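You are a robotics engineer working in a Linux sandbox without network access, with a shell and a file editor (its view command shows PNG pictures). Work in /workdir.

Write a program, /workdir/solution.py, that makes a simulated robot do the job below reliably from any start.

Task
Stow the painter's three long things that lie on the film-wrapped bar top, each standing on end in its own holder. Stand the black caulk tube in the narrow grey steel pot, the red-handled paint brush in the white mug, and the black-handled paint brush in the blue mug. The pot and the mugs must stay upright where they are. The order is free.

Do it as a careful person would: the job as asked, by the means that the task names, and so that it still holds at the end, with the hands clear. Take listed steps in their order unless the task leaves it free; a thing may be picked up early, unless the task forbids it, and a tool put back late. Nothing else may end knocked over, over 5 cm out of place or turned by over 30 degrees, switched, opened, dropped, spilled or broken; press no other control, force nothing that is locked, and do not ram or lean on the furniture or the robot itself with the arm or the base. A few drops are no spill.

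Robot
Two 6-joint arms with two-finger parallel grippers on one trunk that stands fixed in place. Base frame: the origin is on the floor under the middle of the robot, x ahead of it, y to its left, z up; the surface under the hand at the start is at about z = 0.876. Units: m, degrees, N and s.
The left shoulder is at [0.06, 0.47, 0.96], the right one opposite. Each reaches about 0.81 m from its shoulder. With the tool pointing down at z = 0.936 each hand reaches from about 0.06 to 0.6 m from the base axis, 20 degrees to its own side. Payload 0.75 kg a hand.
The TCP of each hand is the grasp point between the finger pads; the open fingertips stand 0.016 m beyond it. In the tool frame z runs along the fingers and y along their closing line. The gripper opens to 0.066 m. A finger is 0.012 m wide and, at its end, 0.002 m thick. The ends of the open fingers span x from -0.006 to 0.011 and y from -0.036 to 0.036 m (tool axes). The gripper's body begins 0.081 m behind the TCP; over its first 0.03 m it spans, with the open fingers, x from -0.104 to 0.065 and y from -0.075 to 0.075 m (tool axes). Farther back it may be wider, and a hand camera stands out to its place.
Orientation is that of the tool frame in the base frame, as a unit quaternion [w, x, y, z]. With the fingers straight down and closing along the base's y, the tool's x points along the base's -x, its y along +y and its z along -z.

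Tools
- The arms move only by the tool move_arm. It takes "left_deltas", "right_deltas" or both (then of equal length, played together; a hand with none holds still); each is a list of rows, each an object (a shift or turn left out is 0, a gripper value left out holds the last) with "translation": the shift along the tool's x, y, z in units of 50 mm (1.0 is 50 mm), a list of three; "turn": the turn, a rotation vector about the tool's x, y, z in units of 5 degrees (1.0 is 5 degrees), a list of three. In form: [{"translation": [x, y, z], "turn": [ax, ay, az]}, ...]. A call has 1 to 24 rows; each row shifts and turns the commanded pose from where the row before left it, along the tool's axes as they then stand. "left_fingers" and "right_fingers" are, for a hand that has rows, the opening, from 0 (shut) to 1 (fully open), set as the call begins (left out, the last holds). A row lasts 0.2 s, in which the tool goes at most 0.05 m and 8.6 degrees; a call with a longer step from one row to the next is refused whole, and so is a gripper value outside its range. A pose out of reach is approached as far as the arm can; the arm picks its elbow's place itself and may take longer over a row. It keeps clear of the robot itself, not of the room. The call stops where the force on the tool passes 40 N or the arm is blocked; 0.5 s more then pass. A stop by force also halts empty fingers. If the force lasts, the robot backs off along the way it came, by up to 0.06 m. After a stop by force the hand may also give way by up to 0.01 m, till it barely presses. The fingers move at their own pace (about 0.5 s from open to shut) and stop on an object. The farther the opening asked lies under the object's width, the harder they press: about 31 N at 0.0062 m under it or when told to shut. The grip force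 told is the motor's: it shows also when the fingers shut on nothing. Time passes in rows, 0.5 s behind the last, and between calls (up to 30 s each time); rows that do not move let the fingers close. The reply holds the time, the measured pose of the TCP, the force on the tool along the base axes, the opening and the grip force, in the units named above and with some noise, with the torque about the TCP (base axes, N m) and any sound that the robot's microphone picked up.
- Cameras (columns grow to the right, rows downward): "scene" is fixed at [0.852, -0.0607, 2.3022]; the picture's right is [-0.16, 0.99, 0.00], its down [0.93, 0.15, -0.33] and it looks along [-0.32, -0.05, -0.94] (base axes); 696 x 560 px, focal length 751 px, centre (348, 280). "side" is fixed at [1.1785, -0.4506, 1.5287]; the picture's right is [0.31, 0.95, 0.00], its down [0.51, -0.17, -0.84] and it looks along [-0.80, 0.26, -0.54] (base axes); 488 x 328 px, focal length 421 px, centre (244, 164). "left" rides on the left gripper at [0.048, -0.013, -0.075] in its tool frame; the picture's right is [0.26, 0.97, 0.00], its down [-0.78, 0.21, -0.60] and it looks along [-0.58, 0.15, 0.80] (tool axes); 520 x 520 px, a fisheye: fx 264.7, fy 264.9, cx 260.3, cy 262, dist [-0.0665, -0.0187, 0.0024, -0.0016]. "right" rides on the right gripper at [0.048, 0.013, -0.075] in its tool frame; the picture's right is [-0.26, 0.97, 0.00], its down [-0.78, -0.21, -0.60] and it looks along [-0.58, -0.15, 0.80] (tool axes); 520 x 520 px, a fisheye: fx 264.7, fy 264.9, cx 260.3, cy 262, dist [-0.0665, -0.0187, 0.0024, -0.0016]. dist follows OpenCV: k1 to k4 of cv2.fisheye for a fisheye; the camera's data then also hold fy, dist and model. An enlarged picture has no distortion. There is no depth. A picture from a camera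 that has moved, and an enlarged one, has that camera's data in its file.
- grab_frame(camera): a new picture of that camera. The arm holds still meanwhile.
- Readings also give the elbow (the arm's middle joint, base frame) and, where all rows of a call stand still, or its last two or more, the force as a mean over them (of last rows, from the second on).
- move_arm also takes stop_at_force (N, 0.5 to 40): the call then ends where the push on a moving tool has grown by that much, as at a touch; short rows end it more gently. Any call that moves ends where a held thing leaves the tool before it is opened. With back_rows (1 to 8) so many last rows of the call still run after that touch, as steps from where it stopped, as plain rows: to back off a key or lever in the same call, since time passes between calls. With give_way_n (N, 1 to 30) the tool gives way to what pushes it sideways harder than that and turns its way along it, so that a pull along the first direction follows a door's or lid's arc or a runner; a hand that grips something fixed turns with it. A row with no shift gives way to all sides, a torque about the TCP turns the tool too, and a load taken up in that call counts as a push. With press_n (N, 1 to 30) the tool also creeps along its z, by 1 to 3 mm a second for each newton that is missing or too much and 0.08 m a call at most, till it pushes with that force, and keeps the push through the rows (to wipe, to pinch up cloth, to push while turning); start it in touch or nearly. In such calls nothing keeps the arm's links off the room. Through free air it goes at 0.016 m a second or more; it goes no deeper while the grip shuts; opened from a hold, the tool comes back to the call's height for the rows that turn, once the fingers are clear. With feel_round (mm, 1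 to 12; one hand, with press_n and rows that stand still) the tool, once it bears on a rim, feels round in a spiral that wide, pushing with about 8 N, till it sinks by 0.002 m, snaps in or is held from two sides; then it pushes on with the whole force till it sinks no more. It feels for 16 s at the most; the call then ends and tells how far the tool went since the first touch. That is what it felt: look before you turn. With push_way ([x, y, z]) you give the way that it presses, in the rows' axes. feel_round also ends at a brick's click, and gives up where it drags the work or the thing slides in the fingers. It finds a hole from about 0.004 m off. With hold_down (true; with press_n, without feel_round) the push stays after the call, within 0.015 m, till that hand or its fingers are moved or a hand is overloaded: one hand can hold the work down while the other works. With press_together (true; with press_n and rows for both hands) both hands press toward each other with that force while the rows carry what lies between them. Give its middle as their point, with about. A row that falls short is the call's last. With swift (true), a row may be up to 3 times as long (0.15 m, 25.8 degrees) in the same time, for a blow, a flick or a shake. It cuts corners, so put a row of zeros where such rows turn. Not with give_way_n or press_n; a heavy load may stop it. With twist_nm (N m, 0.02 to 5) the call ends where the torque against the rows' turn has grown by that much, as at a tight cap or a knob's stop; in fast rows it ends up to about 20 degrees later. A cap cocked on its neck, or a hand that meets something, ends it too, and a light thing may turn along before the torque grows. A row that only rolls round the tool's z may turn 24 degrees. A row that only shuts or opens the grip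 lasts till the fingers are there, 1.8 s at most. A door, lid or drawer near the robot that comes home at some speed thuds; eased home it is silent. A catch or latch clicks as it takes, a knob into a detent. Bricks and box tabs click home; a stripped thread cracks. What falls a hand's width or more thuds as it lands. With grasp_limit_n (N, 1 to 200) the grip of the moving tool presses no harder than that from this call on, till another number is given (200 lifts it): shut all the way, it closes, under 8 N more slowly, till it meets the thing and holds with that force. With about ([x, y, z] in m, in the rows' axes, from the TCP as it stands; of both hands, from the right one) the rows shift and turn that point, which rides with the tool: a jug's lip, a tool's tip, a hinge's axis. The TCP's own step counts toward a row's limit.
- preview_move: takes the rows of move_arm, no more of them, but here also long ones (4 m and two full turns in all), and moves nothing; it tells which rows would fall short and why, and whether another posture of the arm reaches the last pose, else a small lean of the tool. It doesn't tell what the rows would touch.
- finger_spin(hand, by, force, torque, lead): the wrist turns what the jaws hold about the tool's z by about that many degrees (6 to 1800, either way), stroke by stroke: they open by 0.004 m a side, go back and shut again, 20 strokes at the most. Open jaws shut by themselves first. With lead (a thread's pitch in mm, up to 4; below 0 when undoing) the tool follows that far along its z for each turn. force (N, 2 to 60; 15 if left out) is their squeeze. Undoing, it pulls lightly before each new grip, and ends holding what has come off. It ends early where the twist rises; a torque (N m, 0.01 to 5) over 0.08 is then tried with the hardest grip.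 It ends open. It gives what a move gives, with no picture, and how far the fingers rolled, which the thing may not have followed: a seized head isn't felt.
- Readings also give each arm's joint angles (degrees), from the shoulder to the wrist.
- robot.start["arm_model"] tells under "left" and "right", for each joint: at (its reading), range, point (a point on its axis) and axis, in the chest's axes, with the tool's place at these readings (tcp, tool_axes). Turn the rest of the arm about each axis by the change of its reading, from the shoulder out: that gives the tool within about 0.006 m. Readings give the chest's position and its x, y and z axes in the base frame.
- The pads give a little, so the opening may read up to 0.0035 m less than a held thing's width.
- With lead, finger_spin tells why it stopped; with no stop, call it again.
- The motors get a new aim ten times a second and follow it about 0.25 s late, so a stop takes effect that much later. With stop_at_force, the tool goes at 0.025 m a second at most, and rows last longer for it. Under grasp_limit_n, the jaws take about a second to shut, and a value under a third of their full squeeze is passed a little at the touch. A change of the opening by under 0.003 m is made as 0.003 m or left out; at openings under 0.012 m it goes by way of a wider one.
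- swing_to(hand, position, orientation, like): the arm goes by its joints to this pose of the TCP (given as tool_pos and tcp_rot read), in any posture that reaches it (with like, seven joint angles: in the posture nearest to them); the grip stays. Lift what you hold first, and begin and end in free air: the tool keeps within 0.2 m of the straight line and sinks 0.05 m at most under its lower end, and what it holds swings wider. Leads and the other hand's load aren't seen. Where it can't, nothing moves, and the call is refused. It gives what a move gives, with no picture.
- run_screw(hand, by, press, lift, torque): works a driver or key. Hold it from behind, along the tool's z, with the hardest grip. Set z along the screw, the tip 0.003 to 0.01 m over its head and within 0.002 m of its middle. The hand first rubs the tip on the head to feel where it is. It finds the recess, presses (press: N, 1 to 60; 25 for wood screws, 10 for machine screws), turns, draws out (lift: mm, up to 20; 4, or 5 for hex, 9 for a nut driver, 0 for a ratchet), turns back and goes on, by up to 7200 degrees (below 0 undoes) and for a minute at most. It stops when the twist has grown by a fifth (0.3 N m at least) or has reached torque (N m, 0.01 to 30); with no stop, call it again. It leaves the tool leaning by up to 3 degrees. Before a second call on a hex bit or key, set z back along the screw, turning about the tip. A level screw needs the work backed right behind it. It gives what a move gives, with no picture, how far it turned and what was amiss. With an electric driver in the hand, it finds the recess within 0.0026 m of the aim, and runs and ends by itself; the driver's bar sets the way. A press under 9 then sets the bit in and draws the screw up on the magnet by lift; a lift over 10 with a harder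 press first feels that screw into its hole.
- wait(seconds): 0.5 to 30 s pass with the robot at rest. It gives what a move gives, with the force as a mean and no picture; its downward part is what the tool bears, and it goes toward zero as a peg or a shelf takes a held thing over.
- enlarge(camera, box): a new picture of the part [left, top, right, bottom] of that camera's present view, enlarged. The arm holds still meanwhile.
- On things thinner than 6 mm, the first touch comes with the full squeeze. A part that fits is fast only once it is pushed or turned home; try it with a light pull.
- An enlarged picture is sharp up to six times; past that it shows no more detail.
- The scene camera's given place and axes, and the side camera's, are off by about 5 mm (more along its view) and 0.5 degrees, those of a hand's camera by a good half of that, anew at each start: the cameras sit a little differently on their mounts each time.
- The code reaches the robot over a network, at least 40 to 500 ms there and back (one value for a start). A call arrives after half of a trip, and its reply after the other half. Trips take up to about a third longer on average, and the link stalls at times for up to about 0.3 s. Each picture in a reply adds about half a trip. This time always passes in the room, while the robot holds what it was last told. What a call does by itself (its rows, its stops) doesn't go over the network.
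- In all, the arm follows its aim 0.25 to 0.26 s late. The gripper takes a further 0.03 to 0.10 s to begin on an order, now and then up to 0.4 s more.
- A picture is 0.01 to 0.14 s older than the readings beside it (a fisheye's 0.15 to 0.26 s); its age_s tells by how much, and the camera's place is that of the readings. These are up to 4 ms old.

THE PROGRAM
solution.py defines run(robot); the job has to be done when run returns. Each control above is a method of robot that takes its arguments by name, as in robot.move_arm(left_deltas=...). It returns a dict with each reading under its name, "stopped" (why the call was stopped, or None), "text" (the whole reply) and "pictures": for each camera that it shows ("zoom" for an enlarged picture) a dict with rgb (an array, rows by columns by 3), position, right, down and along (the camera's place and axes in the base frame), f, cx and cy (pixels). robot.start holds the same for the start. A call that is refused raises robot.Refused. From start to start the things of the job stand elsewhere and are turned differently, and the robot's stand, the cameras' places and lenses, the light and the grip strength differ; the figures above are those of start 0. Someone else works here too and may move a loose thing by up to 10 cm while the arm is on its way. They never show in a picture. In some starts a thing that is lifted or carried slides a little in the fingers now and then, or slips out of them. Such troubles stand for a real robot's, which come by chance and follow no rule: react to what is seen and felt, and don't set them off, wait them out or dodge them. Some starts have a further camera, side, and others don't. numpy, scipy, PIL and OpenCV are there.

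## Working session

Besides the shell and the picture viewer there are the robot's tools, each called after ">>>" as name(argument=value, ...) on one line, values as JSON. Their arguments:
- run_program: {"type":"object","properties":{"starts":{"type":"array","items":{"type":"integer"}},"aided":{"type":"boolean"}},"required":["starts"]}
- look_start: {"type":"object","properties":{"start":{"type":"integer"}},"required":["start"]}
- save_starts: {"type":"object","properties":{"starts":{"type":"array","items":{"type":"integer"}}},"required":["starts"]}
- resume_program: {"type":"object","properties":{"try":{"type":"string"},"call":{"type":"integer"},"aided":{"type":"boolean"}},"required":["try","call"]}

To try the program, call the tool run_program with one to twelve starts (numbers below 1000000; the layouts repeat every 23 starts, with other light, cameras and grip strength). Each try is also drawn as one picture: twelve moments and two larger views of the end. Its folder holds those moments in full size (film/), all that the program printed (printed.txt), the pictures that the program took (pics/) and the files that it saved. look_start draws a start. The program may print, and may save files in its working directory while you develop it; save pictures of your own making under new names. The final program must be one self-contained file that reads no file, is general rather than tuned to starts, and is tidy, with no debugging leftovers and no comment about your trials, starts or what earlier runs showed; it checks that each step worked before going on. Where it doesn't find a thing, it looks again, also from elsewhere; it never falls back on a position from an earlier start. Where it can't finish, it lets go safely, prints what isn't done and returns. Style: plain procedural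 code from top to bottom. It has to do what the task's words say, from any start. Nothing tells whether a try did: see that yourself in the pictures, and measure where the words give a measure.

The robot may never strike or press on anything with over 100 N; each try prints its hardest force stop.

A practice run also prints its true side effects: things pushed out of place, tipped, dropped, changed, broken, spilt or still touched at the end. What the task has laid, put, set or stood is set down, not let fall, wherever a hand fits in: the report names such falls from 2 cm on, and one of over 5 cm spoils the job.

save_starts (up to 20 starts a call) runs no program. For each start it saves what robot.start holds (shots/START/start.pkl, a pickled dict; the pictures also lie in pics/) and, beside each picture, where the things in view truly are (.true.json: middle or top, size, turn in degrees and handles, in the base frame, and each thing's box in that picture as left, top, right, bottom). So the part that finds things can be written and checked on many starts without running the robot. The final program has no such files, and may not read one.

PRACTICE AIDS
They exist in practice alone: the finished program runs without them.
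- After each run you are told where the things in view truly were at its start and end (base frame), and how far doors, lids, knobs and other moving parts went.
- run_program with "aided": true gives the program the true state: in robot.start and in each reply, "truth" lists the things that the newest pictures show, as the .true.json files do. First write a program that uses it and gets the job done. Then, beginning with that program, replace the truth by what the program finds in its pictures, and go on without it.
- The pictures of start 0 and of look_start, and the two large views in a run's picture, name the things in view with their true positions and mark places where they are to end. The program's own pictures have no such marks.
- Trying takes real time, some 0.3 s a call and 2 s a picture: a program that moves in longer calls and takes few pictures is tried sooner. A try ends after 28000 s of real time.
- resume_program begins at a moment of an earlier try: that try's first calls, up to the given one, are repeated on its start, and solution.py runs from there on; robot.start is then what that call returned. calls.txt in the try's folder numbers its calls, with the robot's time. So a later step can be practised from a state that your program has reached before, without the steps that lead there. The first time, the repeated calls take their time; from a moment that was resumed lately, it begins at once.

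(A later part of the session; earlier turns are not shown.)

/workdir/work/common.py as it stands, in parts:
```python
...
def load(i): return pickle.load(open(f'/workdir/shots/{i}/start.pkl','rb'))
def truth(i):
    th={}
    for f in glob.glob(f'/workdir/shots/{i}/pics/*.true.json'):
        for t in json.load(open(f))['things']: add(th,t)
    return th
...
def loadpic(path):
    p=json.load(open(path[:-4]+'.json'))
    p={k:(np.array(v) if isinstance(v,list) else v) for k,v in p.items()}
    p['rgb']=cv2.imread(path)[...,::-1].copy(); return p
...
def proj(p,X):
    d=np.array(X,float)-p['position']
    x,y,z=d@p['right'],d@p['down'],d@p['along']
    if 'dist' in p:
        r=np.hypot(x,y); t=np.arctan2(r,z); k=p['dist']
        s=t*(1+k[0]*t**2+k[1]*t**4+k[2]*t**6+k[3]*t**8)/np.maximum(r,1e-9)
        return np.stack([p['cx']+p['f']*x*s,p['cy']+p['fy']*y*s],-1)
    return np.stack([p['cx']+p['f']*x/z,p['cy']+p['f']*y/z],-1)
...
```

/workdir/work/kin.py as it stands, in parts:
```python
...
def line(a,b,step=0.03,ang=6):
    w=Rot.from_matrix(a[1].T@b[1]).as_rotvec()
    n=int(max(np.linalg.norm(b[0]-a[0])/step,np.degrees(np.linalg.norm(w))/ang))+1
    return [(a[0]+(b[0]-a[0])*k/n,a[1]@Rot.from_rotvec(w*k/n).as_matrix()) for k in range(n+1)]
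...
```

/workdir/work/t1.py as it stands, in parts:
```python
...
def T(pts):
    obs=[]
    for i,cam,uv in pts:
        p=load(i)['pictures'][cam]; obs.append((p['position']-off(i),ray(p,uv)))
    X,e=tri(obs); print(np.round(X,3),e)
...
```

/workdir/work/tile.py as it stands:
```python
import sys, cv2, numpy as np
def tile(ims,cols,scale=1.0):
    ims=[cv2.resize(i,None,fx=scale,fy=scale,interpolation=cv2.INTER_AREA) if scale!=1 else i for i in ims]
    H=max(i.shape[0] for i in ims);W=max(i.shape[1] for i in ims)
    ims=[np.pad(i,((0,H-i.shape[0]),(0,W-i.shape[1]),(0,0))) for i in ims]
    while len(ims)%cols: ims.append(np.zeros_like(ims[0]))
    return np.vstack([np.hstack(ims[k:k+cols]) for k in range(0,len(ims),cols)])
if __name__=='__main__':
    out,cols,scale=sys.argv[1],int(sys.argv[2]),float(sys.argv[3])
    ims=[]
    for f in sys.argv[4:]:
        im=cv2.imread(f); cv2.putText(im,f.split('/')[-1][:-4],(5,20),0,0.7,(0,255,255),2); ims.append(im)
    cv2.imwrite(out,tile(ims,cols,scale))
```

>>> run_program(starts=[0], aided=true)

```text
start 0: the program ran to its end; ended at 44 s after 50 calls; force stops 0; side effects: none; picture: runs/004_start0/film.png
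truly, at the start (base frame, m): latex caulk tube middle [0.49, -0.341, 0.903], turned 90.0 degrees; stick pot top [0.508, -0.557, 0.88], turned 69.0 degrees; sash brush middle [0.441, 0.05, 0.895], turned -180.0 degrees; mug top [0.388, 0.3, 0.883], turned -117.0 degrees; paint brush middle [0.439, -0.03, 0.895], turned -180.0 degrees; mug top [0.6, -0.04, 0.892], turned 0.0 degrees; mug middle [0.38, 0.284, 0.923], turned -117.0 degrees; mug middle [0.617, -0.04, 0.933], turned 0.0 degrees
truly, at the end (base frame, m): latex caulk tube middle [0.49, -0.341, 0.903], turned 90.0 degrees; stick pot top [0.508, -0.557, 0.88], turned 69.0 degrees; sash brush middle [0.441, 0.05, 0.895], turned -180.0 degrees; mug top [0.388, 0.3, 0.883], turned -117.0 degrees; paint brush middle [0.439, -0.03, 0.895], turned -180.0 degrees; mug top [0.6, -0.04, 0.892], turned 0.0 degrees; stirrer pot middle [0.508, -0.557, 0.926], turned 69.0 degrees; mug middle [0.38, 0.284, 0.923], turned -117.0 degrees; mug middle [0.617, -0.04, 0.933], turned 0.0 degrees
1.7,  1.3, -4.3]), array([ 0.1,  0.7, -0.1])) [12.4, 6.9, 6.4]
step 2 0.002 (array([ 1.4,  1.1, -6.3]), array([ 0. ,  0.8, -0.1])) [2.2, 1.4, -2.4]
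step 2 0.002 (array([ 0.5,  0.8, -8.2]), array([-0.1,  1.1, -0.1])) [-4.1, -0.8, -8.9]
step 2 0.002 (array([ 0.4,  0.5, -8.5]), array([-0.1,  1.1, -0.1])) [-5.8, -0.4, -8.9]
step 2 0.002 (array([ 0.2,  0.4, -8.2]), array([-0.1,  1.1, -0.1])) [-6.1, -0.3, -9.1]
step 2 -0.002 (array([ 0.2,  0.4, -5.9]), array([ 0. ,  1. , -0.1])) [-1.2, 0.4, -4.2]
step 2 -0.002 (array([ 1.6,  0.9, -4.3]), array([ 0.1,  0.7, -0.1])) [10.7, 6.0, 7.4]
step 2 -0.002 (array([ 1.6,  0.9, -3.6]), array([ 0.1,  0.6, -0.1])) [12.1, 5.7, 8.4]
step 2 -0.002 (array([ 1.7,  0.9, -3.9]), array([ 0.1,  0.7, -0.1])) [12.9, 5.5, 8.1]
servo (array([ 1.3,  0.7, -4.1]), array([0.1, 0.7, 0.3])) [16.9, 6.5, 6.8]
servo (array([ 0.7, -1. , -1.8]), array([-0.2,  0.2, -0.2])) [10.7, 3.5, 0.8]
servo (array([-0.1, -0.5,  0.6]), array([-0.1, -0.1, -0.3])) [13.4, 3.2, 3.9]
servo (array([-0.1,  0.3,  1.3]), array([ 0.1, -0.3, -0.1])) [17.3, 5.8, 6.7]
to [[  14.   -5.  123. -153.   31.  157.]
 [  14.   -5.  123.   27.  -31.  -23.]]
  !! None ["right hand out of reach, approached as far as the arm can: row 14 (row 14: the arm can't take that pose from this posture; short by 0.005 m and 2.0 degrees)"]
err (array([  7.7,  70.8, -30.1]), array([ 5.3, 21.4, 14.5])) [15.7, -2.2, 0.0, 112.1, 29.4, 0.7, -21.2] [15.0, 3.3, 0.5] 29.6
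servo (array([-1.4, -0.3,  1.4]), array([ 0. , -0.2, -0.2])) [13.7, 2.6, -1.0]
servo (array([-1.3, -0.9,  1.7]), array([ 0. , -0.2, -0.3])) [8.8, 2.6, 0.3]
POSE [0.5487, -0.4009, 1.1217] [0.708, 0.002, 0.706, -0.002]
to [[  14.   -5.  123. -153.   31. -113.]
 [  14.   -5.  123.   27.  -31.   67.]]
err (array([-1. , -0.6,  3. ]), array([ 0.2, -0.5,  0.2])) [13.3, -5.0, 0.0, 123.4, 25.6, -31.5, 67.8] [2.4, 1.8, -3.1] 36.2
servo (array([-1.2, -2.9,  2.2]), array([ 0.3, -0.3, -0.4])) [-2.9, -1.4, -2.6]
servo (array([-1.5, -0.6,  2.5]), array([ 0.1, -0.2, -0.1])) [-7.1, -2.7, 0.2]
POSE [0.5485, -0.4006, 1.1225] [0.501, 0.5, 0.498, 0.501]
to [[ 25.  -2. 103. -80.  47. -88.]
 [ 25.  -2. 103. 100. -47.  92.]]
err (array([-0.3,  0.8, -0.1]), array([-0.9, -0. ,  0.2])) [25.1, -1.7, 0.0, 103.7, 98.6, -46.7, 92.0] [-11.6, -7.2, -5.3] 42.0
servo (array([-0.6,  1.4, -1.3]), array([0.3, 0.3, 0.1])) [-11.6, -3.7, -4.8]
servo (array([-0.4,  0.3, -0.7]), array([ 0.4,  0. , -0.1])) [-9.4, -2.2, -3.8]
POSE [0.5496, -0.3997, 1.1493] [0.119, 0.777, -0.16, 0.596]
```

```bash
cd /workdir; head -32 runs/004_start0/printed.txt; ls runs/004_start0/pics | grep png; python3 work/tile.py work/a.png 3 1 $(ls runs/004_start0/pics/*.png | grep -v /000_)
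```

```text
left (array([-0.5, -0. , -0. ]), array([-0., -0., -0.])) [[ 62.1  30.2  41.6  -0.  109.   62.1]]
right (array([-0.3, -0. ,  0. ]), array([-0., -0.,  0.])) [[ 49.4   2.3  72.2  -0.  106.1  49.3]]
err (array([-2.5,  0.3,  3.6]), array([ 0.3, -0.2, -0.1])) [-5.7, -1.9, -0.4] 2.0
zero (array([-1.9,  0.2,  3.1]), array([ 0.5, -0.2, -0.1])) [-4.9, -0.6, 1.0]
zero (array([-1.8,  0.2,  3. ]), array([ 0.5, -0.2, -0.1])) [-4.4, -1.0, 0.9]
zero (array([-1.7,  0.1,  2.9]), array([ 0.5, -0.2, -0.2])) [-4.8, -1.1, 0.8]
step 0 0.002 (array([-2.7, -0.5,  1.2]), array([ 0.3,  0. , -0.1])) [-13.3, -3.7, -6.5]
step 0 0.002 (array([-2.8, -0.6,  0.6]), array([ 0.3,  0. , -0.1])) [-16.0, -4.5, -9.7]
step 0 0.002 (array([-2.6, -0.1,  0.5]), array([ 0.3, -0.1, -0.1])) [-15.3, -5.0, -9.3]
step 0 0.002 (array([-2.1, -0.6,  0.6]), array([ 0.5, -0.1, -0.1])) [-16.2, -5.0, -9.8]
step 0 -0.002 (array([ 0. , -0.6,  0.6]), array([ 0.5, -0.1, -0.1])) [-1.6, -1.8, -0.5]
step 0 -0.002 (array([ 1.8, -0.7,  0.2]), array([ 0.3,  0. , -0.1])) [7.9, 2.1, 5.8]
step 0 -0.002 (array([ 2.5, -0.7, -1.7]), array([ 0.2,  0.3, -0.1])) [10.2, 3.4, 7.2]
step 0 -0.002 (array([ 3.1, -1. , -4.7]), array([ 0.1,  0.7, -0.1])) [13.5, 3.7, 7.6]
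step 1 0.002 (array([ 2.1, -1.3, -5. ]), array([ 0. ,  0.8, -0.2])) [14.1, 4.0, 7.6]
step 1 0.002 (array([ 1.2, -1.5, -4.9]), array([ 0. ,  0.8, -0.2])) [4.2, 1.1, -1.0]
step 1 0.002 (array([ 0.8, -2. , -5. ]), array([ 0. ,  0.8, -0.2])) [-2.3, -2.4, -4.3]
step 1 0.002 (array([ 0.3, -2. , -4.8]), array([ 0. ,  0.7, -0.2])) [-4.0, -3.0, -6.6]
step 1 -0.002 (array([ 0.3,  0.2, -4.6]), array([ 0. ,  0.7, -0.1])) [-1.0, 0.2, -3.3]
step 1 -0.002 (array([ 0.4,  1.3, -4.5]), array([ 0.1,  0.7, -0.1])) [5.8, 3.9, 1.6]
step 1 -0.002 (array([ 1.4,  0.9, -4.4]), array([ 0.1,  0.7, -0.1])) [7.5, 4.5, 3.3]
step 1 -0.002 (array([ 1.7,  1.3, -4.3]), array([ 0.1,  0.7, -0.1])) [12.4, 6.9, 6.4]
step 2 0.002 (array([ 1.4,  1.1, -6.3]), array([ 0. ,  0.8, -0.1])) [2.2, 1.4, -2.4]
step 2 0.002 (array([ 0.5,  0.8, -8.2]), array([-0.1,  1.1, -0.1])) [-4.1, -0.8, -8.9]
step 2 0.002 (array([ 0.4,  0.5, -8.5]), array([-0.1,  1.1, -0.1])) [-5.8, -0.4, -8.9]
step 2 0.002 (array([ 0.2,  0.4, -8.2]), array([-0.1,  1.1, -0.1])) [-6.1, -0.3, -9.1]
step 2 -0.002 (array([ 0.2,  0.4, -5.9]), array([ 0. ,  1. , -0.1])) [-1.2, 0.4, -4.2]
step 2 -0.002 (array([ 1.6,  0.9, -4.3]), array([ 0.1,  0.7, -0.1])) [10.7, 6.0, 7.4]
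step 2 -0.002 (array([ 1.6,  0.9, -3.6]), array([ 0.1,  0.6, -0.1])) [12.1, 5.7, 8.4]
step 2 -0.002 (array([ 1.7,  0.9, -3.9]), array([ 0.1,  0.7, -0.1])) [12.9, 5.5, 8.1]
servo (array([ 1.3,  0.7, -4.1]), array([0.1, 0.7, 0.3])) [16.9, 6.5, 6.8]
servo (array([ 0.7, -1. , -1.8]), array([-0.2,  0.2, -0.2])) [10.7, 3.5, 0.8]
000_left.png
000_right.png
000_scene.png
000_side.png
041_zoom.png
042_zoom.png
043_right.png
048_zoom.png
049_zoom.png
050_right.png
055_zoom.png
056_zoom.png
057_right.png
```

View /workdir/work/a.png

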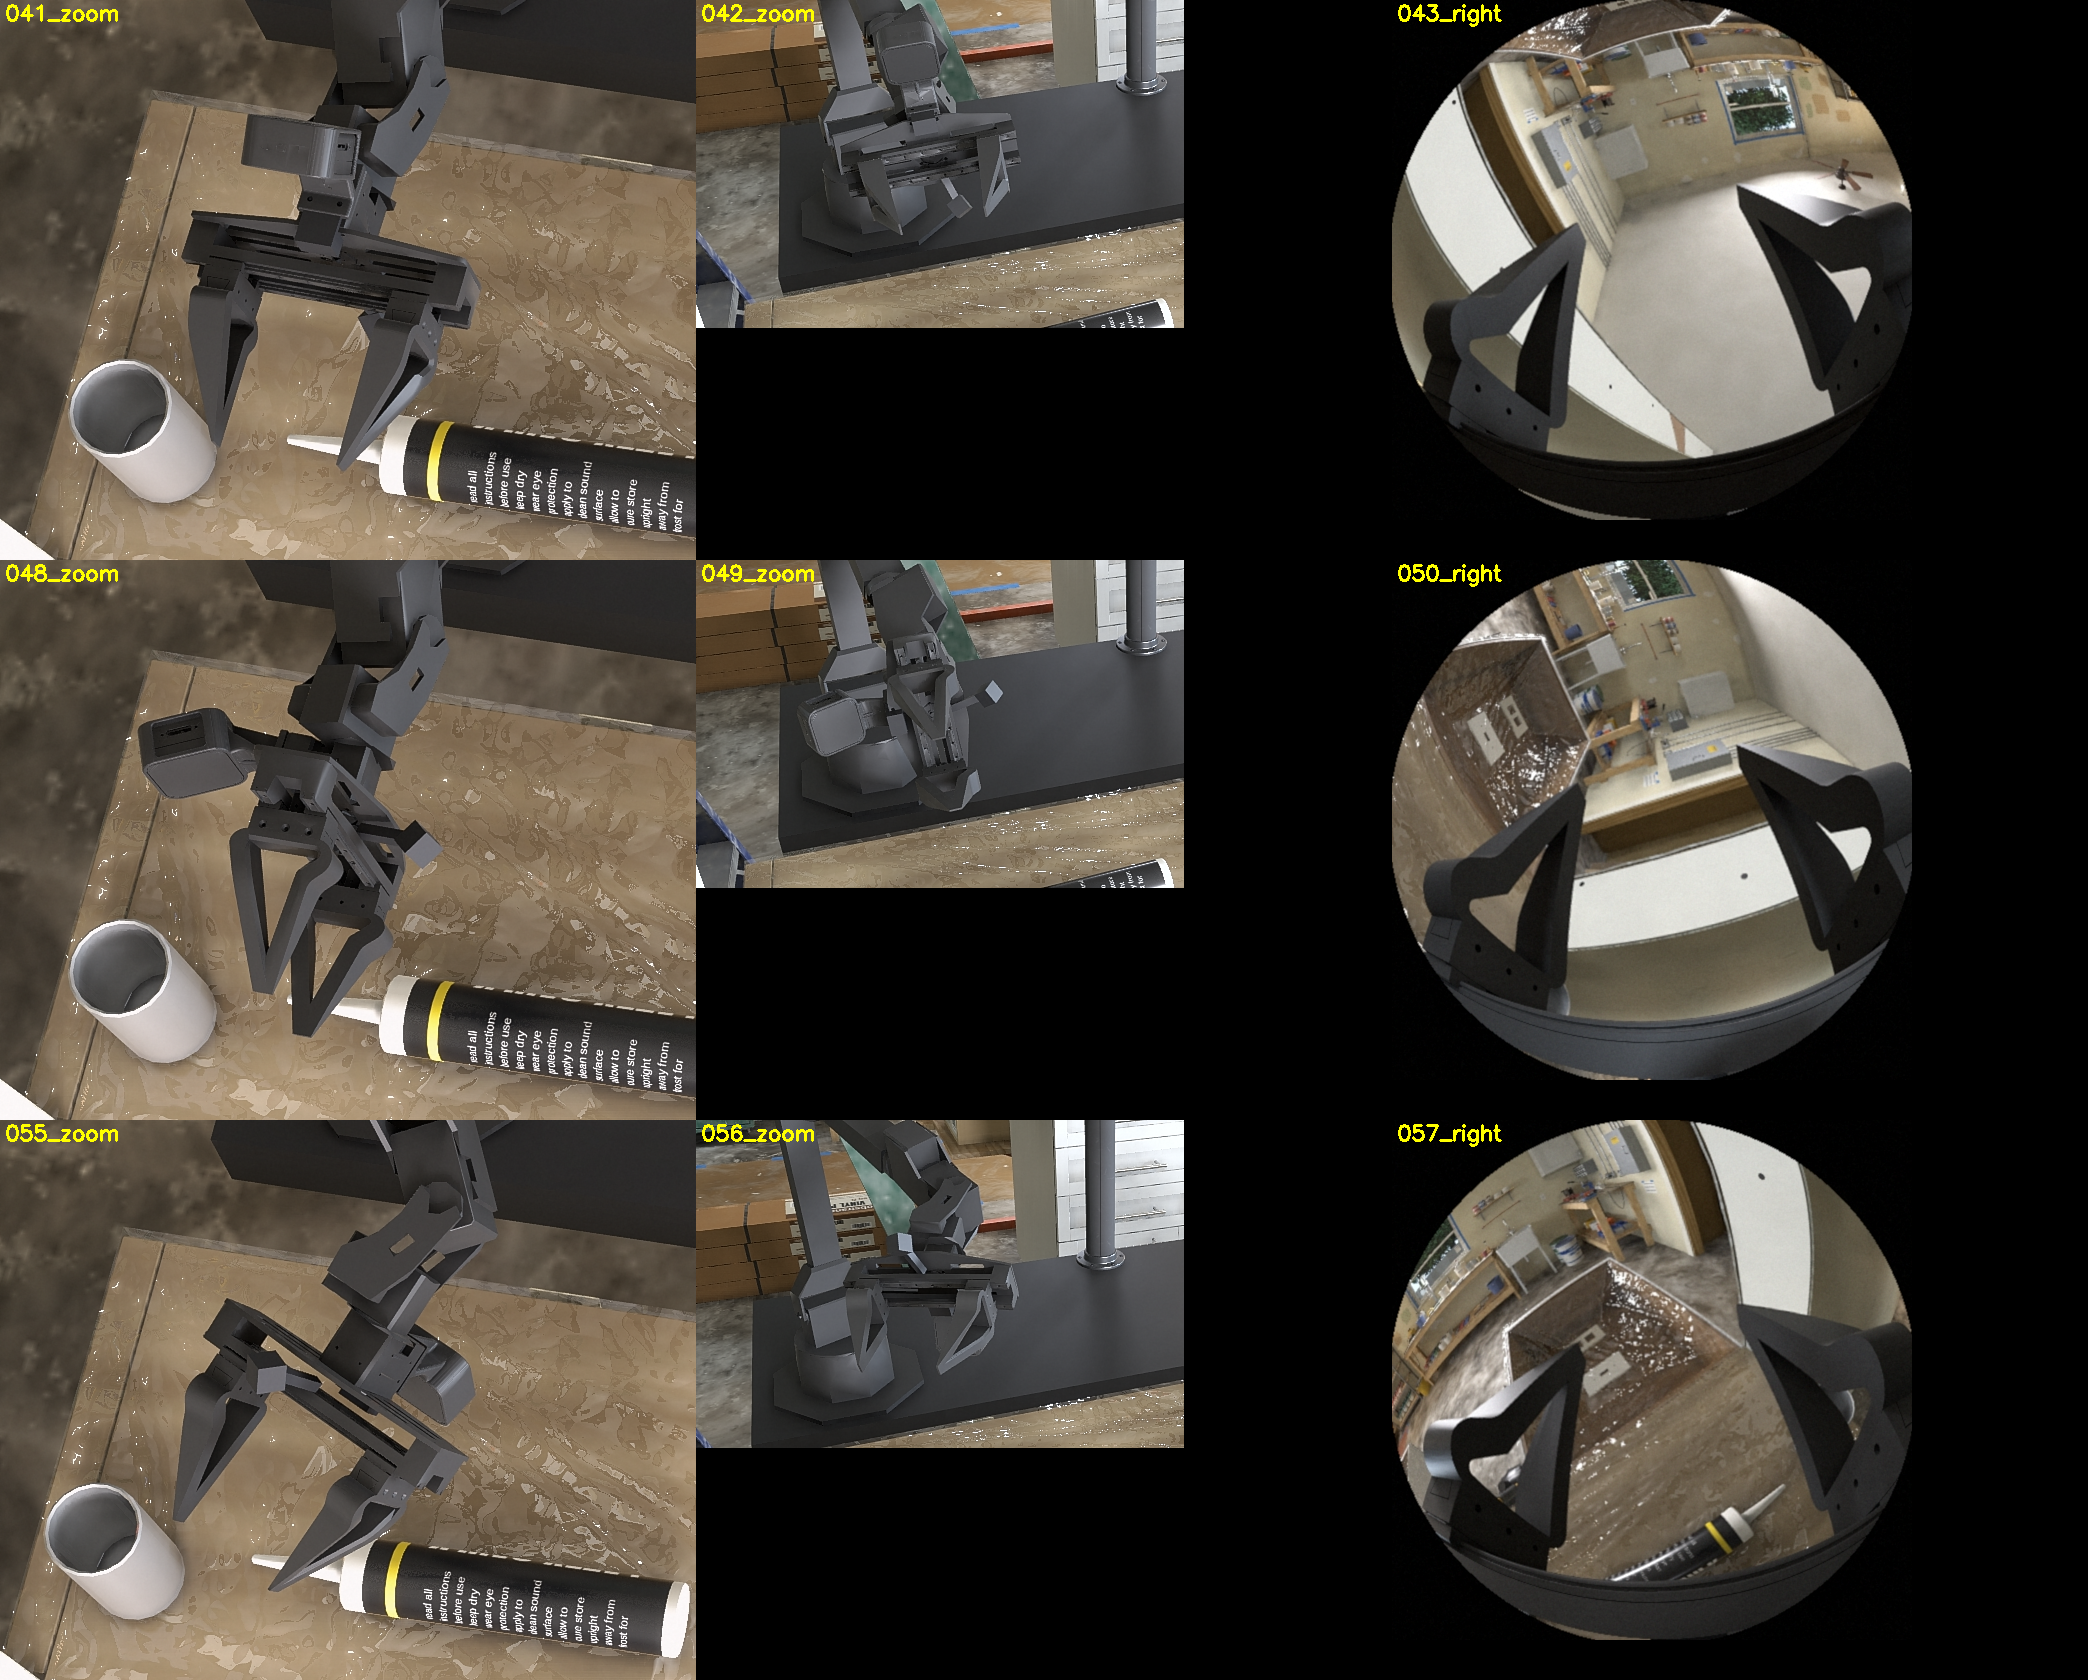

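```bash
cd /workdir/work; cat > t2.py <<'E'
from common import *
from tile import tile
def off(i):
    c=truth(i)['tube']['centre']; return np.array([c[0]-0.49,c[1]+0.241,0])
def rect(p,z,x0,x1,y0,y1,res,o=np.zeros(3)):
    X,Y=np.meshgrid(np.arange(x0,x1,res),np.arange(y0,y1,res),indexing='ij')
    uv=proj(p,np.stack([X,Y,np.full_like(X,z)],-1)+o).astype(np.float32)
    return cv2.remap(p['rgb'],uv[...,0]-0.5,uv[...,1]-0.5,cv2.INTER_LINEAR)
if __name__=='__main__':
    ims=[]
    for i in (0,2,10,15,19,20):
        im=rect(load(i)['pictures']['scene'],0.876,0.1,0.9,-0.8,0.8,0.002,off(i))
        for x in np.arange(0.1,0.9,0.1):
            cv2.line(im,(0,int(round((x-0.1)/0.002))),(800,int(round((x-0.1)/0.002))),(0,255,255),1); cv2.putText(im,f'{x:.1f}',(0,int((x-0.1)/0.002)+12),0,0.4,(255,255,0))
        for y in np.arange(-0.8,0.8,0.1):
            cv2.line(im,(int(round((y+0.8)/0.002)),0),(int(round((y+0.8)/0.002)),400),(0,255,255),1); cv2.putText(im,f'{y:.1f}',(int((y+0.8)/0.002),24),0,0.4,(255,255,0))
        ims.append(im[...,::-1])
    cv2.imwrite('a.png',tile(ims,2))
    P='/workdir/runs/003_start0/pics/'
    a=rect(loadpic(P+'001_zoom.png'),0.903,0.44,0.54,-0.50,-0.18,0.0002)
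    b=rect(loadpic(P+'003_zoom.png'),0.903,0.30,0.60,-0.07,0.09,0.0002).transpose(1,0,2)[::-1].copy()
    for im in (a,b):
        for k in range(0,im.shape[1],50): cv2.line(im,(k,0),(k,12),(0,255,255),1); cv2.putText(im,str(k//5),(k,24),0,0.4,(255,255,0))
        for k in range(0,im.shape[0],50): cv2.line(im,(0,k),(12,k),(0,255,255),1); cv2.putText(im,str(k//5),(12,k),0,0.4,(255,255,0))
    cv2.imwrite('b.png',np.vstack([a[:,:1500],b[:,:1500]])[...,::-1] if 0 else tile([a[...,::-1],b[...,::-1]],1))
E
python3 t2.py
```

```text
(no output)
```

View /workdir/work/a.png

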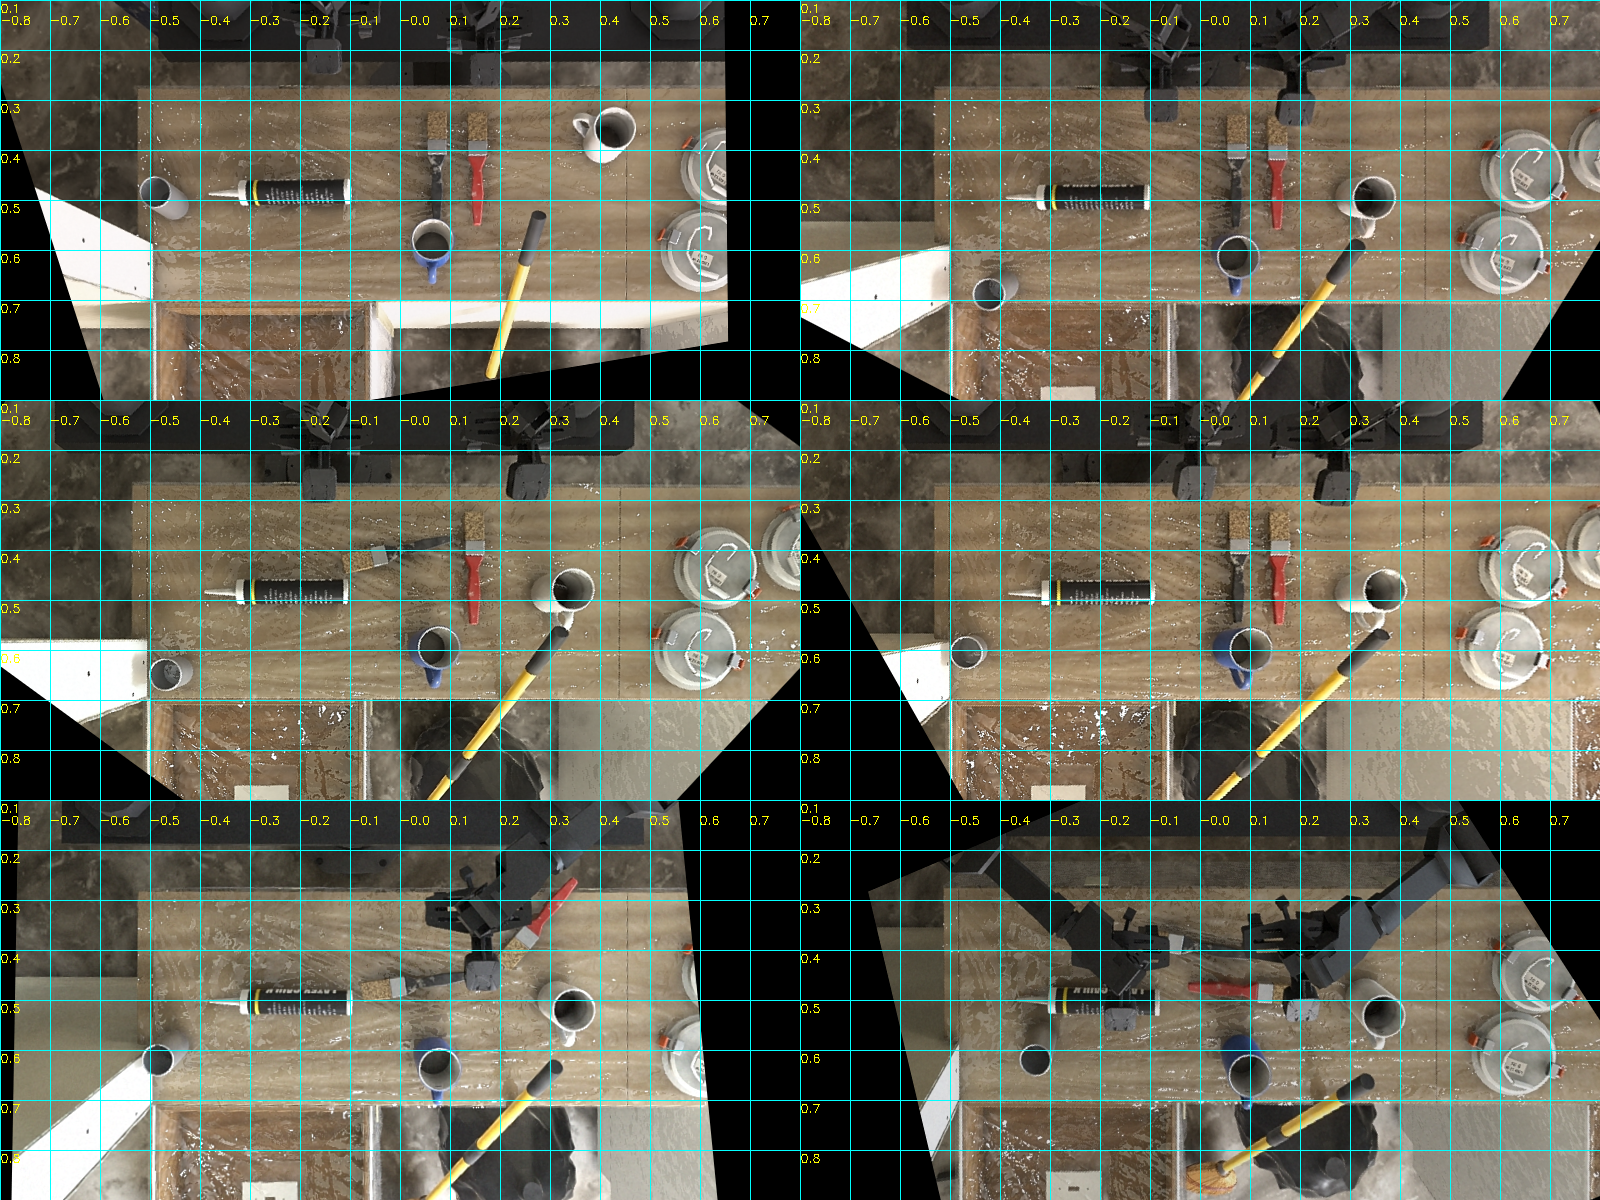

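View /workdir/work/b.png

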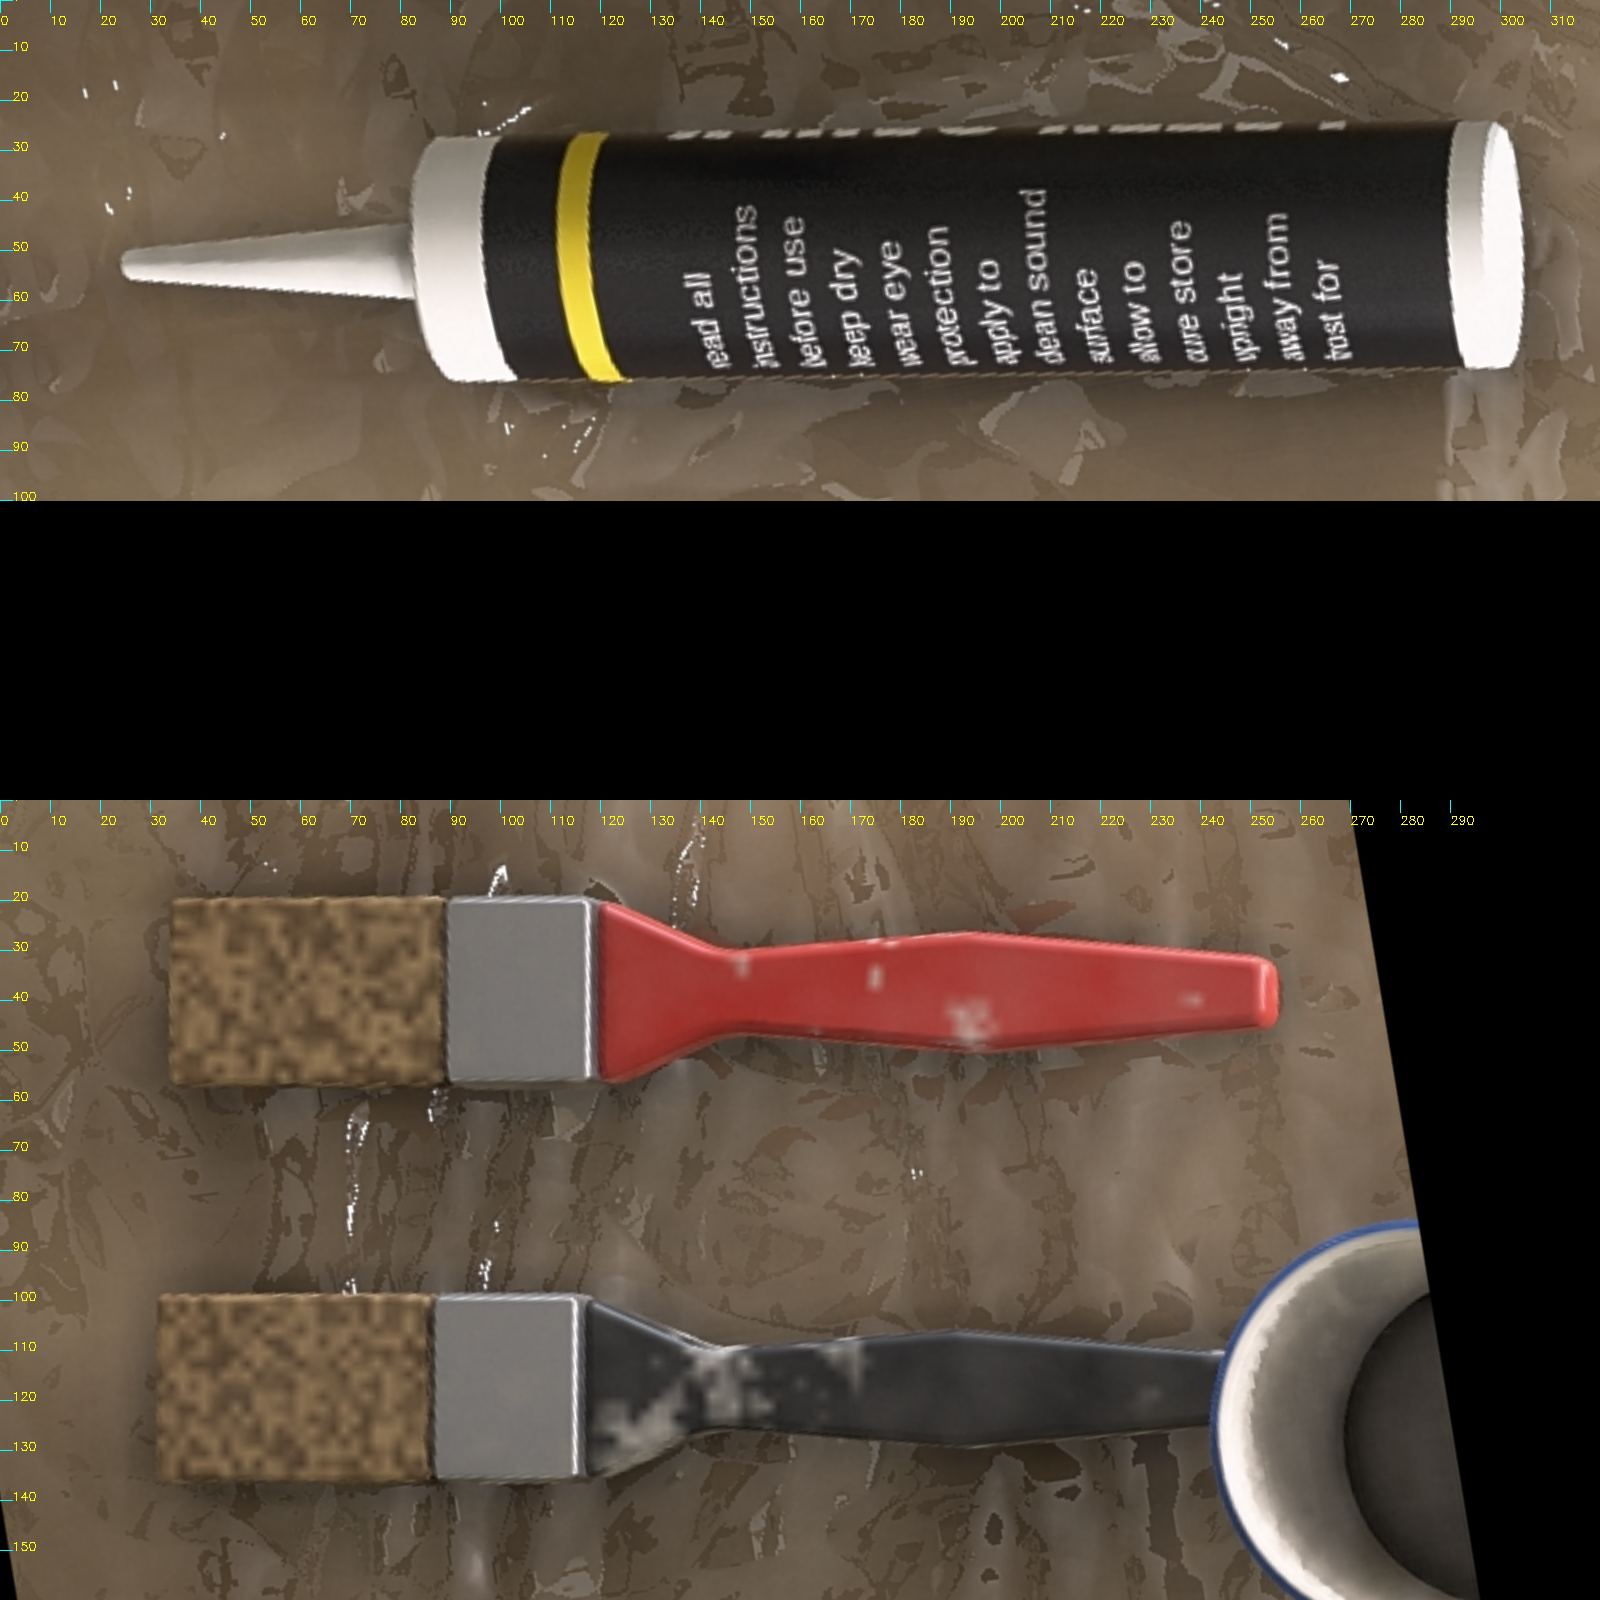

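```bash
cd /workdir/work; cat > vis.py <<'E'
import numpy as np, cv2
from scipy.spatial.transform import Rotation as Rot
EX, EY, EZ = np.eye(3)
def unit(v):
    return v / np.maximum(np.linalg.norm(v, axis=-1, keepdims=True), 1e-9)
def turn(vector):
    return Rot.from_rotvec(vector).as_matrix()

# Expected step across an edge (inside minus outside), as weights on (brightness, redness, blueness).
DARK = (-1.0, -1.0, 1.2)
WHITE = (0.9, 0, 1.8)
GREY = (0, -1.5, 3.5)
RED = (0, 1.6, 0)
BLUE = (0, 0, 1.3)
LIGHT_ON_DARK = (1.5, 0, 0)
DARK_ON_LIGHT = (-1.5, 0, 0)
YELLOW = (0.4, 0, -0.9)
NOT_YELLOW = (-0.4, 0, 0.9)
RIM = (2.5, 0, 0)

HOLDERS = {  # outer radius, inner radius, height, colour step
    'pot': (0.030, 0.0273, 0.100, GREY),
    'white': (0.039, 0.0355, 0.095, WHITE),
    'blue': (0.039, 0.0355, 0.095, BLUE)}
TUBE_R = 0.0235
BRUSH = np.array([[0, 0.0065, 0.005], [0.061, 0.0115, 0.0065], [0.109, 0.0083, 0.0065], [0.135, 0.0180, 0.007]])

def project(view, X):
    d = X - view['position']
    x, y, z = d @ view['right'], d @ view['down'], d @ view['along']
    if 'dist' in view:
        r = np.maximum(np.hypot(x, y), 1e-9)
        t = np.minimum(np.arctan2(r, z), 1.4)
        scale = t * np.polyval(np.append(view['dist'][::-1], 1), t * t) / r
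    else:
        scale = 1 / np.maximum(z, 1e-3)
    return np.stack([view['cx'] + view['f'] * x * scale, view['cy'] + view.get('fy', view['f']) * y * scale], -1) - 0.5

def prepare(picture):
    view = dict(picture)
    rgb = cv2.GaussianBlur(picture['rgb'].astype(np.float32), (0, 0), 0.7)
    light = rgb.mean(-1)
    red = (rgb[..., 0] - rgb[..., 1]) / (light + 15)
    blue = (rgb[..., 2] - (rgb[..., 0] + rgb[..., 1]) / 2) / (light + 15)
    wood = (blue < -0.15) & (blue > -0.5)
    level = np.median(light[wood]) if wood.mean() > 0.02 else 120
    view['features'] = np.dstack([np.minimum(light / level, 1.8), red, blue]).astype(np.float32)
    view['clear'] = np.ones(light.shape, np.float32)
    if 'dist' in view:
        v, u = np.indices(light.shape)
        view['clear'][np.hypot(u - view['cx'], v - view['cy']) > 0.48 * len(light)] = 0
    return view

def sample(image, uv):
    uv = uv.astype(np.float32)
    return cv2.remap(image, uv[..., 0], uv[..., 1], cv2.INTER_LINEAR)

def pack(parts):
    return [np.vstack([np.broadcast_to(part[i], part[0].shape) for part in parts]) for i in range(4)]

def flanks(eye, z0, z1, r0, r1, step, count):
    """The two outline lines of a cone about the z axis."""
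    parts = []
    t = (np.arange(count)[:, None] + 0.5) / count
    half = np.arccos(min((r0 + r1) / 2 / max(np.hypot(*eye[:2]), 1e-6), 1))
    for a in np.arctan2(eye[1], eye[0]) + np.array([-half, half]):
        n = np.array([np.cos(a), np.sin(a), 0])
        parts.append(((r0 + (r1 - r0) * t) * n + (z0 + (z1 - z0) * t) * EZ, EZ, n, step))
    return parts

def arc(eye, z, r, near, out, step, count):
    """The near or far part of a circle about the z axis; out = (radial, axial) way to its outer side."""
    half = np.arccos(min(r / max(np.hypot(*eye[:2]), 1e-6), 1))
    a = np.linspace(-0.85, 0.85, count)
    a = np.arctan2(eye[1], eye[0]) + (a * half if near else np.pi + a * (np.pi - half))
    n = np.stack([np.cos(a), np.sin(a), 0 * a], -1)
    return [(r * n + z * EZ, np.cross(EZ, n), out[0] * n + out[1] * EZ, step)]

def segment(a, b, out, step, count):
    t = (np.arange(count)[:, None] + 0.5) / count
    return [(a + (b - a) * t, unit(b - a), out, step)]

def outline(kind, eye):
    """Edges of a thing as seen from eye (own frame): points, tangents, outward ways, colour steps."""
    if kind in HOLDERS:
        outer, inner, height, step = HOLDERS[kind]
        parts = arc(eye, height, outer, False, (1, 1), step, 16) + arc(eye, height, inner, True, (-1, 0), RIM, 14)
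        if kind == 'pot':
            parts += arc(eye, height, inner, False, (-1, 0), RIM, 12)
        parts += flanks(eye, 0.01, height, outer, outer, step, 6) + arc(eye, 0.002, outer, True, (1, -1), step, 8)
    elif kind == 'tube':
        r = TUBE_R
        parts = flanks(eye, 0.01, 0.172, r, r, DARK, 14) + flanks(eye, 0.225, 0.277, 0.0068, 0.0032, WHITE, 3)
        for z, step in ((0.0065, LIGHT_ON_DARK), (0.175, NOT_YELLOW), (0.1825, YELLOW), (0.197, DARK_ON_LIGHT)):
            parts += arc(eye, z, r, True, (0, 1), step, 7)
        parts += arc(eye, 0, r, eye[2] > 0, (1, -1), WHITE, 7)
    else:
        handle = RED if kind == 'red' else DARK
        face = np.sign(eye[0])
        parts = []
        for side in (-1, 1):
            x = -face if side * eye[1] > 0.015 else face
            corners = [np.array([x * (thick - 0.001), side * wide, z]) for z, wide, thick in BRUSH]
            for a, b, count in zip(corners, corners[1:], (6, 5, 3)):
                parts += segment(a, b, side * EY, handle, count)
            parts += segment(np.array([x * 0.007, side * 0.0187, 0.138]), np.array([x * 0.007, side * 0.0187, 0.164]), side * EY, GREY, 4)
        x = -face if eye[2] < 0 else face
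        parts += segment(np.array([x * 0.004, -0.005, 0]), np.array([x * 0.004, 0.005, 0]), -EZ, handle, 2)
        parts += segment(np.array([face * 0.008, -0.016, 0.166]), np.array([face * 0.008, 0.016, 0.166]), EZ, GREY, 5)
        step = RED if kind == 'red' else (-2.0, 0, 0)
        parts += segment(np.array([face * 0.0075, -0.015, 0.135]), np.array([face * 0.0075, 0.015, 0.135]), EZ, step, 5)
    return pack(parts)

def edges(view, kind, pose):
    """The outline in the picture: own points, pixels, pixel normals, pixels per metre, colour steps."""
    p, R = pose
    X, T, N, steps = outline(kind, R.T @ (view['position'] - p))
    uv, ahead, aside = (project(view, p + Y @ R.T) for Y in (X, X + 1e-4 * T, X + 1e-4 * N))
    normal = unit((ahead - uv)[:, ::-1] * [1, -1])
    normal *= np.sign(((aside - uv) * normal).sum(-1, keepdims=True))
    scale = view['f'] / np.linalg.norm(p + X @ R.T - view['position'], axis=-1)
    return X, uv, normal, scale, steps

def trace(view, kind, pose, span):
    """For each outline point the best edge within span (m) across it, and its strength."""
    X, uv, normal, scale, steps = edges(view, kind, pose)
    pitch = np.maximum(span * scale, 2.0) / 10
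    t = np.arange(-10, 11)
    line = uv[:, None] + (pitch[:, None] * t)[..., None] * normal[:, None]
    gap = (np.maximum(1.5, 2 * pitch)[:, None] * normal)[:, None]
    response = ((sample(view['features'], line - gap) - sample(view['features'], line + gap)) * steps[:, None]).sum(-1)
    clear = sample(view['clear'], line - gap) * sample(view['clear'], line + gap) > 0.99
    response = np.where(clear, np.maximum(response, 0), 0)
    best = (np.tanh(response) * np.exp(-0.5 * (t / 9) ** 2)).argmax(1)
    rows = np.arange(len(X))
    peak = np.where(np.abs(t - t[best, None]) <= np.maximum(3, 2 / pitch)[:, None], response, 0)
    strength = peak.max(1)
    mass = np.maximum(peak - 0.6 * strength[:, None], 0) + 1e-9
    offset = (mass * t).sum(1) / mass.sum(1) * pitch
    return X, uv + offset[:, None] * normal, normal, scale, np.minimum(strength, 1) * clear[:, 10], offset, clear[:, 10]

def fit(view, kind, pose, freedom, pivot, spans=(0.012, 0.008, 0.005, 0.003, 0.002, 0.002)):
    """Refine a pose on the picture's edges. freedom: the spread of its shifts and turns (own axes, about pivot)."""
    p0, R0 = pose
    def moved(x):
        x = x * freedom
        R = R0 @ turn(x[3:])
        return p0 + R0 @ (x[:3] + pivot * EZ) - pivot * R[:, 2], R
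    x = np.zeros(6)
    for span in spans:
        X, found, normal, scale, strength, _, _ = trace(view, kind, moved(x), span)
        noise = np.hypot(1.0, span * scale / 4)
        def misfit(x):
            p, R = moved(x)
            return ((project(view, p + X @ R.T) - found) * normal).sum(-1) / noise
        for _ in range(4):
            r = misfit(x)
            J = np.stack([(misfit(x + 1e-3 * e) - r) / 1e-3 for e in np.eye(6)], -1)
            w = strength ** 2 / (1 + r * r)
            x = x - np.linalg.solve(J.T * w @ J + np.eye(6), J.T @ (w * r) + x)
    _, _, _, scale, strength, offset, clear = trace(view, kind, moved(x), 0.002)
    good = strength * np.exp(-0.5 * (offset / np.hypot(1.0, 0.0006 * scale)) ** 2)
    return moved(x), good.sum() / max(clear.sum(), 0.4 * len(clear))

def lying(kind, xy, yaw, z):
    a = np.array([np.cos(yaw), np.sin(yaw), 0])
    return np.array([*xy, z]) - MIDDLE[kind] * a, np.stack([EZ, np.cross(a, EZ), a], -1)

MIDDLE = {'tube': 0.11, 'red': 0.11, 'black': 0.11, 'pot': 0.1, 'white': 0.095, 'blue': 0.095}

def search(view, kind, centre, half, poses, cell=0.004, count=3):
    """Slide each of the poses over a level window about centre; the best few places."""
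    n = np.ceil(np.array(half) / cell).astype(int)
    pad = int(0.2 / cell)
    gx, gy = np.meshgrid(*[np.arange(-k - pad, k + pad + 1) * cell for k in n], indexing='ij')
    uv = project(view, centre + np.stack([gx, gy, 0 * gx], -1))
    size = cell * view['f'] / np.linalg.norm(centre - view['position'])
    plan = sample(cv2.GaussianBlur(view['features'], (0, 0), 0.35 * size), uv)
    clear = sample(view['clear'], uv) > 0.99
    plan[~clear] = np.nan
    eye = view['position']
    found = []
    for p, R in poses:
        X, T, N, steps = outline(kind, R.T @ (eye - p))
        flat = []
        for Y in (X, X + 1e-4 * T, X + 1e-4 * N):
            d = p + Y @ R.T - eye
            flat.append((eye + d * (centre[2] - eye[2]) / np.minimum(d[:, 2:], -0.01) - centre)[:, :2] / cell)
        normal = unit((flat[1] - flat[0])[:, ::-1] * [1, -1])
        normal *= np.sign(((flat[2] - flat[0]) * normal).sum(-1, keepdims=True))
        total = np.zeros(2 * n + 1, np.float32); seen = np.zeros(2 * n + 1, np.float32)
        for a, b, step in zip(*[np.clip(np.rint(flat[0] + s * normal).astype(int) + pad, 0, 2 * pad) for s in (-0.9, 0.9)], steps):
            c = (plan[a[0]:a[0] + 2 * n[0] + 1, a[1]:a[1] + 2 * n[1] + 1] - plan[b[0]:b[0] + 2 * n[0] + 1, b[1]:b[1] + 2 * n[1] + 1]) @ step.astype(np.float32)
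            ok = ~np.isnan(c)
            total += np.where(ok, np.clip(c, -0.5, 1), 0); seen += ok
        score = total / np.maximum(seen, 0.6 * len(X))
        k = np.unravel_index(score.argmax(), score.shape)
        found.append((score[k], (p + np.append((k - n) * cell, 0), R)))
    found.sort(key=lambda f: -f[0])
    return found[:count]
E
cat > t3.py <<'E'
from common import *
from vis import *
from tile import tile
import time,sys
def truepose(th,k):
    t=th[k]
    if k in HOLDERS: return np.array([*t['top'][:2],t['top'][2]-(0.004 if k=='pot' else 0.007)]),np.eye(3)
    if k=='tube':
        ti=np.radians(t['tilt']); y=np.radians(t['yaw']); a=np.array([-np.cos(y)*np.sin(ti),-np.sin(y)*np.sin(ti),np.cos(ti)])
        x=unit(EZ-a*a[2]); return np.array(t['centre'])-0.14*a,np.stack([x,np.cross(a,x),a],-1)
    return lying(k,t['centre'][:2],np.radians(t['yaw']),t['centre'][2])
def draw(im,view,k,pose,col=(0,255,0),s=1):
    X,uv,n,sc,st=edges(view,k,pose)
    for a,b in zip(uv,n):
        if np.abs(a).max()>3000: continue
        a=(a+0.5)*s-0.5
        cv2.line(im,tuple(np.rint(a*16).astype(int)),tuple(np.rint((a+4*b)*16).astype(int)),col,1,cv2.LINE_AA,4)
if __name__=='__main__':
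    th=truth(0); ims=[]
    P='/workdir/runs/003_start0/pics/'
    for f,ks in (('001',['tube']),('002',['pot']),('003',['red','black']),('004',['white']),('005',['blue']),('007',['tube']),('008',['pot']),('010',['white']),('011',['blue']),('013',['red']),('009',['red','black'])):
        v=prepare(loadpic(P+f+'_zoom.png')); im=v['rgb'][...,::-1].copy()
        for k in ks:
            p0=truepose(th,k); c=p0[0]+MIDDLE[k]*p0[1][:,2]
            t=time.time(); cand=search(v,k,c,(0.04,0.04),[p0]); 
            pose,sc=fit(v,k,cand[0][1],np.array([.01,.01,.01,.04,.04,.04]),MIDDLE[k])
            print(f,k,round(cand[0][0],2),round(sc,2),np.round((pose[0]+MIDDLE[k]*pose[1][:,2]-c)*1000,1),np.round(np.degrees(Rot.from_matrix(pose[1]@p0[1].T).as_rotvec()),1),round(time.time()-t,2))
            draw(im,v,k,pose)
        ims.append(im)
    cv2.imwrite('a.png',tile(ims[:6],3)); cv2.imwrite('b.png',tile(ims[6:],3))
E
python3 t3.py
```

```text
001 tube 0.68 0.6 [ 5.5  4.2 15.6] [ 1.6  0.  -0.5] 0.02
002 pot 0.66 0.66 [-0.4  1.6 -6.9] [0.3 0.1 0. ] 0.02
003 red 0.82 0.67 [ 2.2  2.7 -4.1] [-0.1 -1.5 -0.3] 0.02
003 black 0.44 0.41 [ 0.2  2.6 -6.1] [ 0.6 -3.3 -0.5] 0.02
004 white 0.8 0.75 [3.6 0.1 7.6] [ 0.9  1.9 -0. ] 0.02
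005 blue 0.5 0.67 [ 0.9  2.1 13.5] [0.1 0.3 0. ] 0.02
007 tube 0.6 0.61 [6.4 3.3 7.4] [ 0.7  0.  -0.5] 0.02
008 pot 0.65 0.66 [2.3 5.4 2.7] [ 0.1 -1.   0. ] 0.02
010 white 0.55 0.61 [3.8 6.8 6.9] [0.6 0.9 0. ] 0.01
011 blue 0.58 0.52 [-0.9  7.4  3.3] [ 1.1 -0.1  0. ] 0.02
013 red 0.59 0.49 [ -4.4  -0.4 -10.4] [-1.   0.4 -0.3] 0.02
009 red 0.35 0.45 [-2.4 12.6 -3. ] [-0.4  0.2  0.1] 0.01
009 black 0.42 0.39 [-0.3  9.7 -0.6] [ 0.1  0.2 -0.8] 0.01
```

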